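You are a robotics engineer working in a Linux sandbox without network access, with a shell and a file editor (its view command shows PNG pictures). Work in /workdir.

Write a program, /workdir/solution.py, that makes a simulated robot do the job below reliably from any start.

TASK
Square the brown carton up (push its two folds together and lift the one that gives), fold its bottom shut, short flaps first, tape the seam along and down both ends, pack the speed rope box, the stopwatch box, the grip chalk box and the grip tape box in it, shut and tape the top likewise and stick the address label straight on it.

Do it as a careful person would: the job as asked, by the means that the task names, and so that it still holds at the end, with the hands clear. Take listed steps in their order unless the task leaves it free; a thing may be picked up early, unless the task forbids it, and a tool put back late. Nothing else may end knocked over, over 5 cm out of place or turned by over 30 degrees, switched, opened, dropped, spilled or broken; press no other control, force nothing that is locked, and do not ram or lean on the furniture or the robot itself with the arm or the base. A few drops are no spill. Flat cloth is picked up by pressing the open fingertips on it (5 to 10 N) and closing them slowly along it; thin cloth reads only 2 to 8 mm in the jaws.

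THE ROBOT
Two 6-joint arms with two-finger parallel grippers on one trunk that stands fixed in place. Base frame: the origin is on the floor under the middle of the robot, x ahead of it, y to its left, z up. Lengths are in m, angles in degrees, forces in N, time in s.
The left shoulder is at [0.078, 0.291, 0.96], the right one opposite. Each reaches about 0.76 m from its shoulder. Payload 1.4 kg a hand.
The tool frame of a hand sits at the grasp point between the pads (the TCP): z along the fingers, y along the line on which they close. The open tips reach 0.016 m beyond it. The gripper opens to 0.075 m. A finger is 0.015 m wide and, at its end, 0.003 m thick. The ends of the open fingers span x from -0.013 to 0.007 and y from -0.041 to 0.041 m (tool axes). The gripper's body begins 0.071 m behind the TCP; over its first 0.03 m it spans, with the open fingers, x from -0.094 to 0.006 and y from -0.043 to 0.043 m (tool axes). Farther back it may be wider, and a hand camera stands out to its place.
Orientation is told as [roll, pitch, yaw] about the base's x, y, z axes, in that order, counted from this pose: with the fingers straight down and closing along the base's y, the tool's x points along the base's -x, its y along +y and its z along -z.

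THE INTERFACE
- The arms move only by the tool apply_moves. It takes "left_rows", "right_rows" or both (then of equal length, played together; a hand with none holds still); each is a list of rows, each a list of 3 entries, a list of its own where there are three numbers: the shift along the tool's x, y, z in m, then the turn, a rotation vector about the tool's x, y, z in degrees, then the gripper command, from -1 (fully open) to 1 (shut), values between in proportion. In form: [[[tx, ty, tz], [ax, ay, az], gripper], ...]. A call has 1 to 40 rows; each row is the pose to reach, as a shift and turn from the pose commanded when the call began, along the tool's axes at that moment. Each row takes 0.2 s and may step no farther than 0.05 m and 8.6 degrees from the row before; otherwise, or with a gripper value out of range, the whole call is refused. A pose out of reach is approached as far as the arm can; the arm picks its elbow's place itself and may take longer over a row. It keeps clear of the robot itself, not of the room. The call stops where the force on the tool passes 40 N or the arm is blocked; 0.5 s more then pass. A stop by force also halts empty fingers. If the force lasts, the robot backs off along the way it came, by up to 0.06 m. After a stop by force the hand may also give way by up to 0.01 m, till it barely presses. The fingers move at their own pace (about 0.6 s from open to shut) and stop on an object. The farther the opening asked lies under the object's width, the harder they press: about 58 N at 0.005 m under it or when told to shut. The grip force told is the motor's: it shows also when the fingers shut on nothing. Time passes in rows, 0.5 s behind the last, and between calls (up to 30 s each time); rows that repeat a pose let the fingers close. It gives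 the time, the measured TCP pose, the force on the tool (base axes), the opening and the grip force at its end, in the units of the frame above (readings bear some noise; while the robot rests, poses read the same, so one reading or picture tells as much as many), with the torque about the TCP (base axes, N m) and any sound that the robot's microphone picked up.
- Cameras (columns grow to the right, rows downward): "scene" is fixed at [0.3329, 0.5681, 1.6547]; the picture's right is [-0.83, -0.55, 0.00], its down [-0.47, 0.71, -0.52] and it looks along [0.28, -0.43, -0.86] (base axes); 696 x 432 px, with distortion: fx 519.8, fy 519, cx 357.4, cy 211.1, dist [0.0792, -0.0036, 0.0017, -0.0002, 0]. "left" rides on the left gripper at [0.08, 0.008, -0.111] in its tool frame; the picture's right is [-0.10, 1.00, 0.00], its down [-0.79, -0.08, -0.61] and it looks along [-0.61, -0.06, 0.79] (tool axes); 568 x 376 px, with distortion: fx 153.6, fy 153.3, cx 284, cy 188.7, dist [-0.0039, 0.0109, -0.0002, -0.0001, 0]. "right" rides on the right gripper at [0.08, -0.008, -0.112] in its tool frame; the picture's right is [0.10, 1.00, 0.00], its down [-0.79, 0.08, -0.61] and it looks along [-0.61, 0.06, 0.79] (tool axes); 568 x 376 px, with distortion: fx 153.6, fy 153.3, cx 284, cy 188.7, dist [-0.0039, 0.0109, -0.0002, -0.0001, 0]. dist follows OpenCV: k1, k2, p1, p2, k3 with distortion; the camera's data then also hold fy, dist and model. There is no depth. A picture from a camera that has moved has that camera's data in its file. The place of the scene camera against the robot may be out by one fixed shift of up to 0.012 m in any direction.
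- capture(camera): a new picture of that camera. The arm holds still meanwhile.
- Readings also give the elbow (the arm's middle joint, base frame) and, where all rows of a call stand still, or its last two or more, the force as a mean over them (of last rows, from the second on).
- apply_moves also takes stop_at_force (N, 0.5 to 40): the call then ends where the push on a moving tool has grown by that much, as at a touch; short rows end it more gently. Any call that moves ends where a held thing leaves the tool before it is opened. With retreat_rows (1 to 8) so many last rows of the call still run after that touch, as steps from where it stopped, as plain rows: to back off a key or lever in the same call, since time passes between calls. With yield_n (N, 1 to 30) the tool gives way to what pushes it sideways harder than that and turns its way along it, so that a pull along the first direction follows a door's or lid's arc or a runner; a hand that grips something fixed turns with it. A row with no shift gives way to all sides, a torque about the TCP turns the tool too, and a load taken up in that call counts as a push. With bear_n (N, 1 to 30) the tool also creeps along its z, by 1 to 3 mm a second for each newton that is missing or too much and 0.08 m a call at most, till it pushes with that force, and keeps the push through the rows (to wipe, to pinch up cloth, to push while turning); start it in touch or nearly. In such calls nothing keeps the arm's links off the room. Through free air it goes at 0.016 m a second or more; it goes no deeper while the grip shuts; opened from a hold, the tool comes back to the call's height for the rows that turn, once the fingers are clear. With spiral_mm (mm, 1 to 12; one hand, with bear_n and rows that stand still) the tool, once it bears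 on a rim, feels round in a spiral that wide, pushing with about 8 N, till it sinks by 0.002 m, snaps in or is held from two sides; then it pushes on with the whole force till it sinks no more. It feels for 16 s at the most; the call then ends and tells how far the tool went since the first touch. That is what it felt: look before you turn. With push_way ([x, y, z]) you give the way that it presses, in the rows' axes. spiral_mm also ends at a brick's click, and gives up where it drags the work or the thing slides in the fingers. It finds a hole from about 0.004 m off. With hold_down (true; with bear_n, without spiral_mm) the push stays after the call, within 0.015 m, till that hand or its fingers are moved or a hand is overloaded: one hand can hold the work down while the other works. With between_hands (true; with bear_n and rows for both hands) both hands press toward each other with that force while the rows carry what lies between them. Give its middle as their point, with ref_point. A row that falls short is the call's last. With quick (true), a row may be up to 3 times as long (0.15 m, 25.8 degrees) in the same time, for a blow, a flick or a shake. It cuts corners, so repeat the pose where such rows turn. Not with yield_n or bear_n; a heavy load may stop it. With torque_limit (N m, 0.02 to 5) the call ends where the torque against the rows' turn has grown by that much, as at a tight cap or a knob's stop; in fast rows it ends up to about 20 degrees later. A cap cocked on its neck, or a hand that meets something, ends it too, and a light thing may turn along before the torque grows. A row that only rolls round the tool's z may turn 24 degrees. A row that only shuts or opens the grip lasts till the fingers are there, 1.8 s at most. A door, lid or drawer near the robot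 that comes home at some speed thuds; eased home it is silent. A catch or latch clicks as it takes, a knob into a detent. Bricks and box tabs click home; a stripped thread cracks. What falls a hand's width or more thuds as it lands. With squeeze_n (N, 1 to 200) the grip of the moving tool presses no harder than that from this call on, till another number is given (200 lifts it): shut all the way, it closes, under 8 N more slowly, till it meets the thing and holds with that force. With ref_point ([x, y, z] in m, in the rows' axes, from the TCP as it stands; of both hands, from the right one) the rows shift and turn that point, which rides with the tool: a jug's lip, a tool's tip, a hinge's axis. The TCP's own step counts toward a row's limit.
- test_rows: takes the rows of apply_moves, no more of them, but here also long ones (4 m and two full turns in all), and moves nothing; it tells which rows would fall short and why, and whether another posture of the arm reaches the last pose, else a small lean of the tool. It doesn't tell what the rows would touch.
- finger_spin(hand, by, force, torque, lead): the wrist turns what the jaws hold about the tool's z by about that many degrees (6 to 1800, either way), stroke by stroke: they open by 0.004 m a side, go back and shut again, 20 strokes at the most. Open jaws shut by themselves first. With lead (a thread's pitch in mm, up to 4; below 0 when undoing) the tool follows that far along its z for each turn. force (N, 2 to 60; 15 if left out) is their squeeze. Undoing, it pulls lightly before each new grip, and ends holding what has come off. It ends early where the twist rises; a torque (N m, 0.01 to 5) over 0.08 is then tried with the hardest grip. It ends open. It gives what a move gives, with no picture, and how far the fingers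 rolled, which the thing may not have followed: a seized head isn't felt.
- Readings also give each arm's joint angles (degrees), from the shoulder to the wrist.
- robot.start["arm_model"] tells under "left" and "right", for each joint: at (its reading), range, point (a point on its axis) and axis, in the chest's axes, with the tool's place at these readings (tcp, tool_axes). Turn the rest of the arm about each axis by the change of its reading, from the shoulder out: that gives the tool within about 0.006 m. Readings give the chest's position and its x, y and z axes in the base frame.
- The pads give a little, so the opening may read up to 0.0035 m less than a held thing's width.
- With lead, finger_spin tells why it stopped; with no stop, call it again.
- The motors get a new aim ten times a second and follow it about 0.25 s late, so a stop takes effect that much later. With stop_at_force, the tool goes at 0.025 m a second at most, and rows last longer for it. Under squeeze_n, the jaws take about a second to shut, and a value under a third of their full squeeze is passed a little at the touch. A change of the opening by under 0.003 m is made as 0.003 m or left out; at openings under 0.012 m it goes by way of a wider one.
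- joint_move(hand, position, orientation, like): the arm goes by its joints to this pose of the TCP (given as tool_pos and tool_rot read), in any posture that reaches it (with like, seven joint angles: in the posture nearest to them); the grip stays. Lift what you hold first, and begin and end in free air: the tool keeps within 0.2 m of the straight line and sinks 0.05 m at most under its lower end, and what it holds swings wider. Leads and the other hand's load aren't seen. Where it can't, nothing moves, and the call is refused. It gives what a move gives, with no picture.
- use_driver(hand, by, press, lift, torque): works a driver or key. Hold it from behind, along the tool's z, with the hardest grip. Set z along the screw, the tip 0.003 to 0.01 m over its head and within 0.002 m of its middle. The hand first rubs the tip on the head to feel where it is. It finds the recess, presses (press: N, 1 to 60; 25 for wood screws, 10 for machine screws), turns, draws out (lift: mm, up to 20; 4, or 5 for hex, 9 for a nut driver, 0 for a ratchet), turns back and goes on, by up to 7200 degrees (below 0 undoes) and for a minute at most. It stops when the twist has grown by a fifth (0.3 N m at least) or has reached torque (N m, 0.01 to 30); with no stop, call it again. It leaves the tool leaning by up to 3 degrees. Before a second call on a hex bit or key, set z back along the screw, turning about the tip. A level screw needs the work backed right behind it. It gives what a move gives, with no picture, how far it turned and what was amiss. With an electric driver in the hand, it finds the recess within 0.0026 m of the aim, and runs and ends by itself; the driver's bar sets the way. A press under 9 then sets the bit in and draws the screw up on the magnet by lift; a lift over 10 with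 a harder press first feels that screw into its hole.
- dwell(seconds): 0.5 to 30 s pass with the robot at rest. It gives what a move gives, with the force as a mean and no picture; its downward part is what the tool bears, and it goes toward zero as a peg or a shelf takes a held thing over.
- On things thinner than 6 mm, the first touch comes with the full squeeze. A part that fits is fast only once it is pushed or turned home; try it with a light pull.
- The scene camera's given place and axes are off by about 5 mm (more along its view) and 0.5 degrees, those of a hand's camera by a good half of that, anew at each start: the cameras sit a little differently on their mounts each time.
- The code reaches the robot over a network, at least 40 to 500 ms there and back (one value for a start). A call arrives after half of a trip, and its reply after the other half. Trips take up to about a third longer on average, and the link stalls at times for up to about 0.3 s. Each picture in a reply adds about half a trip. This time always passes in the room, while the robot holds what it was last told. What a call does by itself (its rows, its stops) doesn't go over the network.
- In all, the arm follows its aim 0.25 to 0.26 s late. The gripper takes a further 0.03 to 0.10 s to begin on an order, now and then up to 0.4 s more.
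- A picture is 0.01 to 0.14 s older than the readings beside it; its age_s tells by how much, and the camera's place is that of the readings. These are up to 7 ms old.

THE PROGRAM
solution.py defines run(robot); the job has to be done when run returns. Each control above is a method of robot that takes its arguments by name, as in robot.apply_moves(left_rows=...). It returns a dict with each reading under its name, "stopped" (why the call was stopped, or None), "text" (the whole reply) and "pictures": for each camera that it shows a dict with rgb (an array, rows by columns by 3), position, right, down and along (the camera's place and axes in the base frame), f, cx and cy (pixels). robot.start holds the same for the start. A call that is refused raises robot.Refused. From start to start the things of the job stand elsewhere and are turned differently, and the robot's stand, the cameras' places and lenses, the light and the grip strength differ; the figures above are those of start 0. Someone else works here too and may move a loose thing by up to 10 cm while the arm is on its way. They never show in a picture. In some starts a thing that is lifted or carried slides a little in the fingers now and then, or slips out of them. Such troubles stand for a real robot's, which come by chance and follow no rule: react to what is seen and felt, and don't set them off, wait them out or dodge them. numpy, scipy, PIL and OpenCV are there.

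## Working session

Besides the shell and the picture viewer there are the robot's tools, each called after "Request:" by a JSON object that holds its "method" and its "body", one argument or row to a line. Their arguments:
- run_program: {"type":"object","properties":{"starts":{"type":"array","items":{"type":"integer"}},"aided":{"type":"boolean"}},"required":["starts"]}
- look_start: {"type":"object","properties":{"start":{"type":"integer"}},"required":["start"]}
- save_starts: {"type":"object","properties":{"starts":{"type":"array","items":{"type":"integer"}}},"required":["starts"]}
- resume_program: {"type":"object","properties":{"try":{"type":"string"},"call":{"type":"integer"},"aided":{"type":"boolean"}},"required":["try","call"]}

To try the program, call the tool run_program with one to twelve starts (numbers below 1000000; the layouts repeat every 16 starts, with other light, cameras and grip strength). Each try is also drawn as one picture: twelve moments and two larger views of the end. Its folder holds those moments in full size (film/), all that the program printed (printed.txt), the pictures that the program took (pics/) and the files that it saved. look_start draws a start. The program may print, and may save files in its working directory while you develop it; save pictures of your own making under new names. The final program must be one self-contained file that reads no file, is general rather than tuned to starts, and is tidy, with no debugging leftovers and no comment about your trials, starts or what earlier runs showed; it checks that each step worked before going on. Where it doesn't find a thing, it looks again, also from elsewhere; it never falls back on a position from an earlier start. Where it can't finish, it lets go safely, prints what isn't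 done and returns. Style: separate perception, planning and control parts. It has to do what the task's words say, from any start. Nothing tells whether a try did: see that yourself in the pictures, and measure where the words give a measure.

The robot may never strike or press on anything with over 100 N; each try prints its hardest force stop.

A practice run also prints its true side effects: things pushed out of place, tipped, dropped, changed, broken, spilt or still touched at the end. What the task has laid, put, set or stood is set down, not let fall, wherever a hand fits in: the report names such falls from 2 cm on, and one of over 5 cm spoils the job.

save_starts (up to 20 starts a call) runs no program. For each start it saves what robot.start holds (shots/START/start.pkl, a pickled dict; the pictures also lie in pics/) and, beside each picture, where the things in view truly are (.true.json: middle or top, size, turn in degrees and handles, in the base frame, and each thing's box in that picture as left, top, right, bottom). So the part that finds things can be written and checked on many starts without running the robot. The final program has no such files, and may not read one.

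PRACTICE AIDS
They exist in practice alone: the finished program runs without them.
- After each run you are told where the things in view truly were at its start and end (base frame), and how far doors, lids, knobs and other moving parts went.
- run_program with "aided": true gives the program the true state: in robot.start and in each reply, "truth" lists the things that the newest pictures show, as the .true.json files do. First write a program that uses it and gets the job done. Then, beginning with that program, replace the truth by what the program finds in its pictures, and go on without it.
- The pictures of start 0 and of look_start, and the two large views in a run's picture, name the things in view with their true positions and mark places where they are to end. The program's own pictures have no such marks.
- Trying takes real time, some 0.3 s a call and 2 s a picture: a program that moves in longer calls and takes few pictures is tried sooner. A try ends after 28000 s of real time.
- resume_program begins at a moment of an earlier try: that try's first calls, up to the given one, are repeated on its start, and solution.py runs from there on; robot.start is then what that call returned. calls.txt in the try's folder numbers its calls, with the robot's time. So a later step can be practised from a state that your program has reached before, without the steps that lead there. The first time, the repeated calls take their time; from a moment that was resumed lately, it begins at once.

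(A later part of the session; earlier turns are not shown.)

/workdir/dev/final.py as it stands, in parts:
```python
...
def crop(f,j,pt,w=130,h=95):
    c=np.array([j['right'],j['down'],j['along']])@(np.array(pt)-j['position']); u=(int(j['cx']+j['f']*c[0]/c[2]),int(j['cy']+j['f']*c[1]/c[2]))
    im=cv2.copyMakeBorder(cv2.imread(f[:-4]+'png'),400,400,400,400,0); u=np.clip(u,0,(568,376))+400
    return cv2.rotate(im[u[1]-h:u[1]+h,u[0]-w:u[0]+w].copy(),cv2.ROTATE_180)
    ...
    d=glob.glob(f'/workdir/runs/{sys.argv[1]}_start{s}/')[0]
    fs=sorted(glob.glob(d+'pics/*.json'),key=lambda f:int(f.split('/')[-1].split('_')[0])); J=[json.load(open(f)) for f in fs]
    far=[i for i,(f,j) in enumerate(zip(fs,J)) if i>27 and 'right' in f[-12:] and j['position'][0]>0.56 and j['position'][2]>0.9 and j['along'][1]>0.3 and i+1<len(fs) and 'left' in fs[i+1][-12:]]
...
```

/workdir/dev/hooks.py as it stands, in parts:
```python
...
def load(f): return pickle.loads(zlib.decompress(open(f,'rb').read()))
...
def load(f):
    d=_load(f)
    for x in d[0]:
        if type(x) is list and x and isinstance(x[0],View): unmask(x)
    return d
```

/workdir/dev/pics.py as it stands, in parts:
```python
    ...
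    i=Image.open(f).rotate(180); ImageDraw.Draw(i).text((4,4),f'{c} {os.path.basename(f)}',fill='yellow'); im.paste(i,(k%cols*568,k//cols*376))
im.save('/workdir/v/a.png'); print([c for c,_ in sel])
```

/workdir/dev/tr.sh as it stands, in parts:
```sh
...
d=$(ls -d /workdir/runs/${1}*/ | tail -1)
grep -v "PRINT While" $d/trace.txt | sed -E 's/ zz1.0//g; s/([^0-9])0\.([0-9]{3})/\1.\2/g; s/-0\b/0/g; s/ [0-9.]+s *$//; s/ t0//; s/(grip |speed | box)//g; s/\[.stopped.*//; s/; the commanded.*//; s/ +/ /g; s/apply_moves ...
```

```bash
cd /workdir; cat > dev/inside.py <<'E'
"""the last look into the carton of each try; usage: inside.py RUN..."""
import glob,json,sys,numpy as np,cv2
ims=[]
for d in sorted(sum((glob.glob(f'/workdir/runs/{r}_start*/') for r in sys.argv[1:]),[])):
    fs=sorted(glob.glob(d+'pics/*.json'),key=lambda f:int(f.split('/')[-1].split('_')[0])); J=[json.load(open(f)) for f in fs]
    k=[i for i,(f,j) in enumerate(zip(fs,J)) if 'right' in f[-12:] and len(fs)-50<i<len(fs)-18 and j['along'][2]<-0.6 and j['position'][2]>1.0 and j['along'][1]<-0.5]
    i=k[-1]; print(d[-9:],len(fs),k)
    im=cv2.rotate(cv2.imread(fs[i][:-4]+'png'),cv2.ROTATE_180)[150:320,184:384]; im=cv2.resize(im,None,fx=1.6,fy=1.6,interpolation=cv2.INTER_CUBIC); cv2.putText(im,d.split('start')[-1][:-1],(2,14),0,0.5,(0,255,255),1); ims.append(im)
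cv2.imwrite('/workdir/v/a.png',np.vstack([np.hstack(ims[i:i+4]) for i in range(0,len(ims),4)]))
E
python dev/inside.py 123 124 | tail -3; echo; cat runs/12[34]_start*/printed.txt | sed -E 's/; the commanded.*//; s/stopped in row [0-9]+ \(\w+ hand\): //' | sed -E 's/(speed rope|grip chalk|grip tape|stopwatch) box/BOX/g' | sort | uniq -c; grep -l "held thing left" runs/12[34]_start*/printed.txt
```

```text
start117/ 150 [110, 112, 114, 119, 121]
start118/ 168 [125, 127, 129, 138, 140]
start119/ 146 [100, 102, 107, 109, 111, 116, 118]

      2 While trying to move the BOX: the BOX has been moved
      3 While trying to move the BOX: the fingers did not get hold of the BOX
      6 While trying to move the BOX: the held thing left the tool
      2 While trying to pack the BOX: the BOX has been moved
      4 While trying to pack the BOX: the fingers did not get hold of the BOX
      2 While trying to pack the BOX: the fingers met something
      6 While trying to pack the BOX: the held thing left the tool
      1 While trying to tape the seam: the held thing left the tool
runs/123_start112/printed.txt
runs/123_start137/printed.txt
runs/123_start138/printed.txt
runs/123_start140/printed.txt
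runs/123_start143/printed.txt
runs/124_start113/printed.txt
runs/124_start115/printed.txt
runs/124_start116/printed.txt
```

View /workdir/v/a.png

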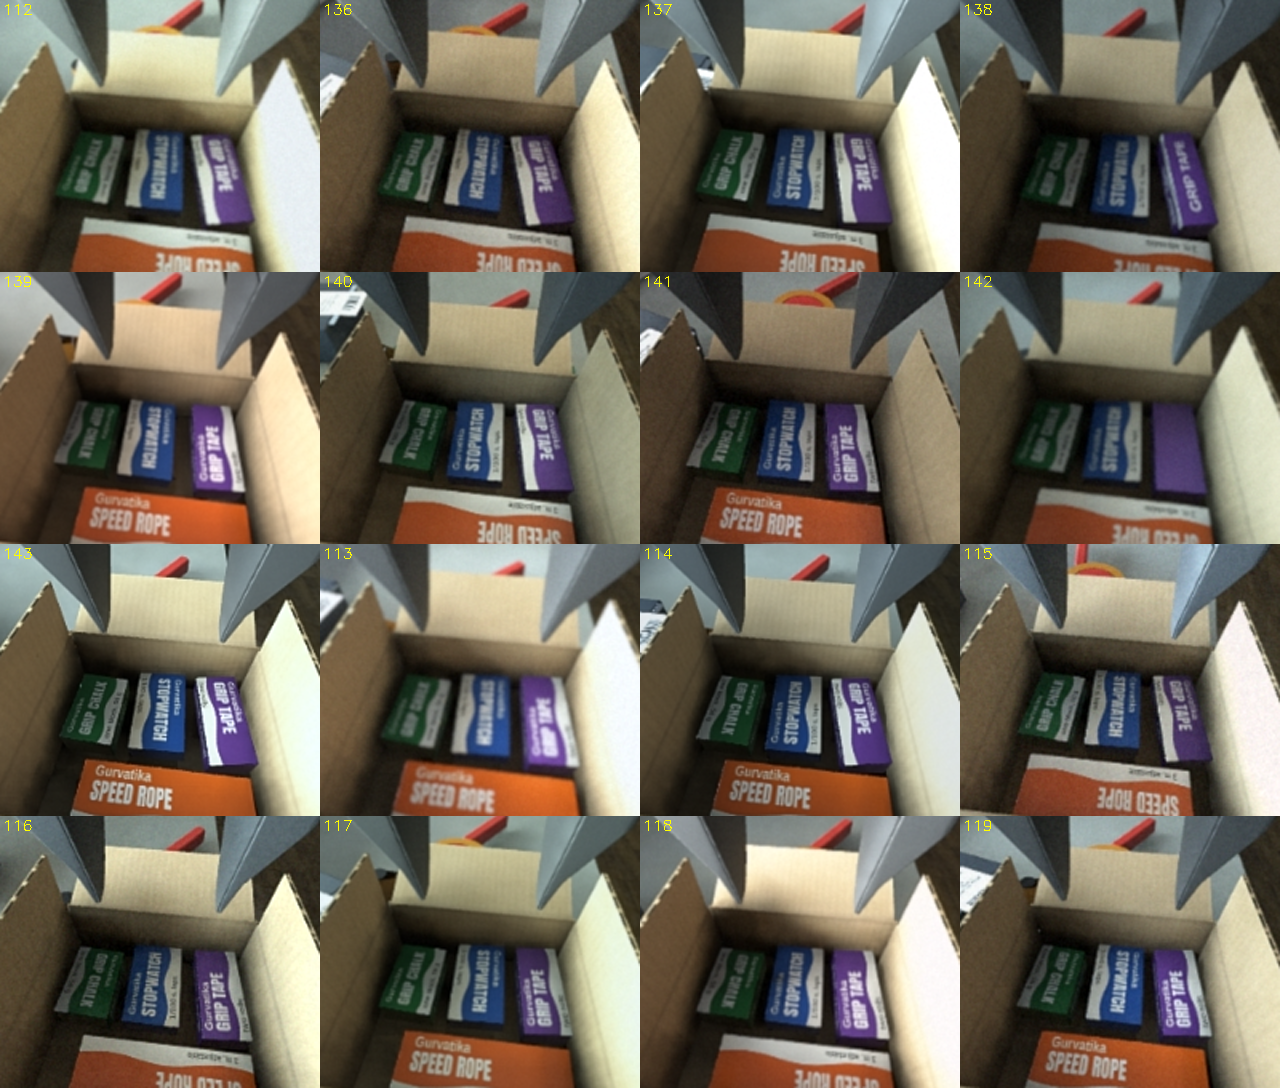

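```bash
cd /workdir; cmp solution.py /tmp/solution_123.py && python -m py_compile solution.py && echo ok
```

```text
ok
```

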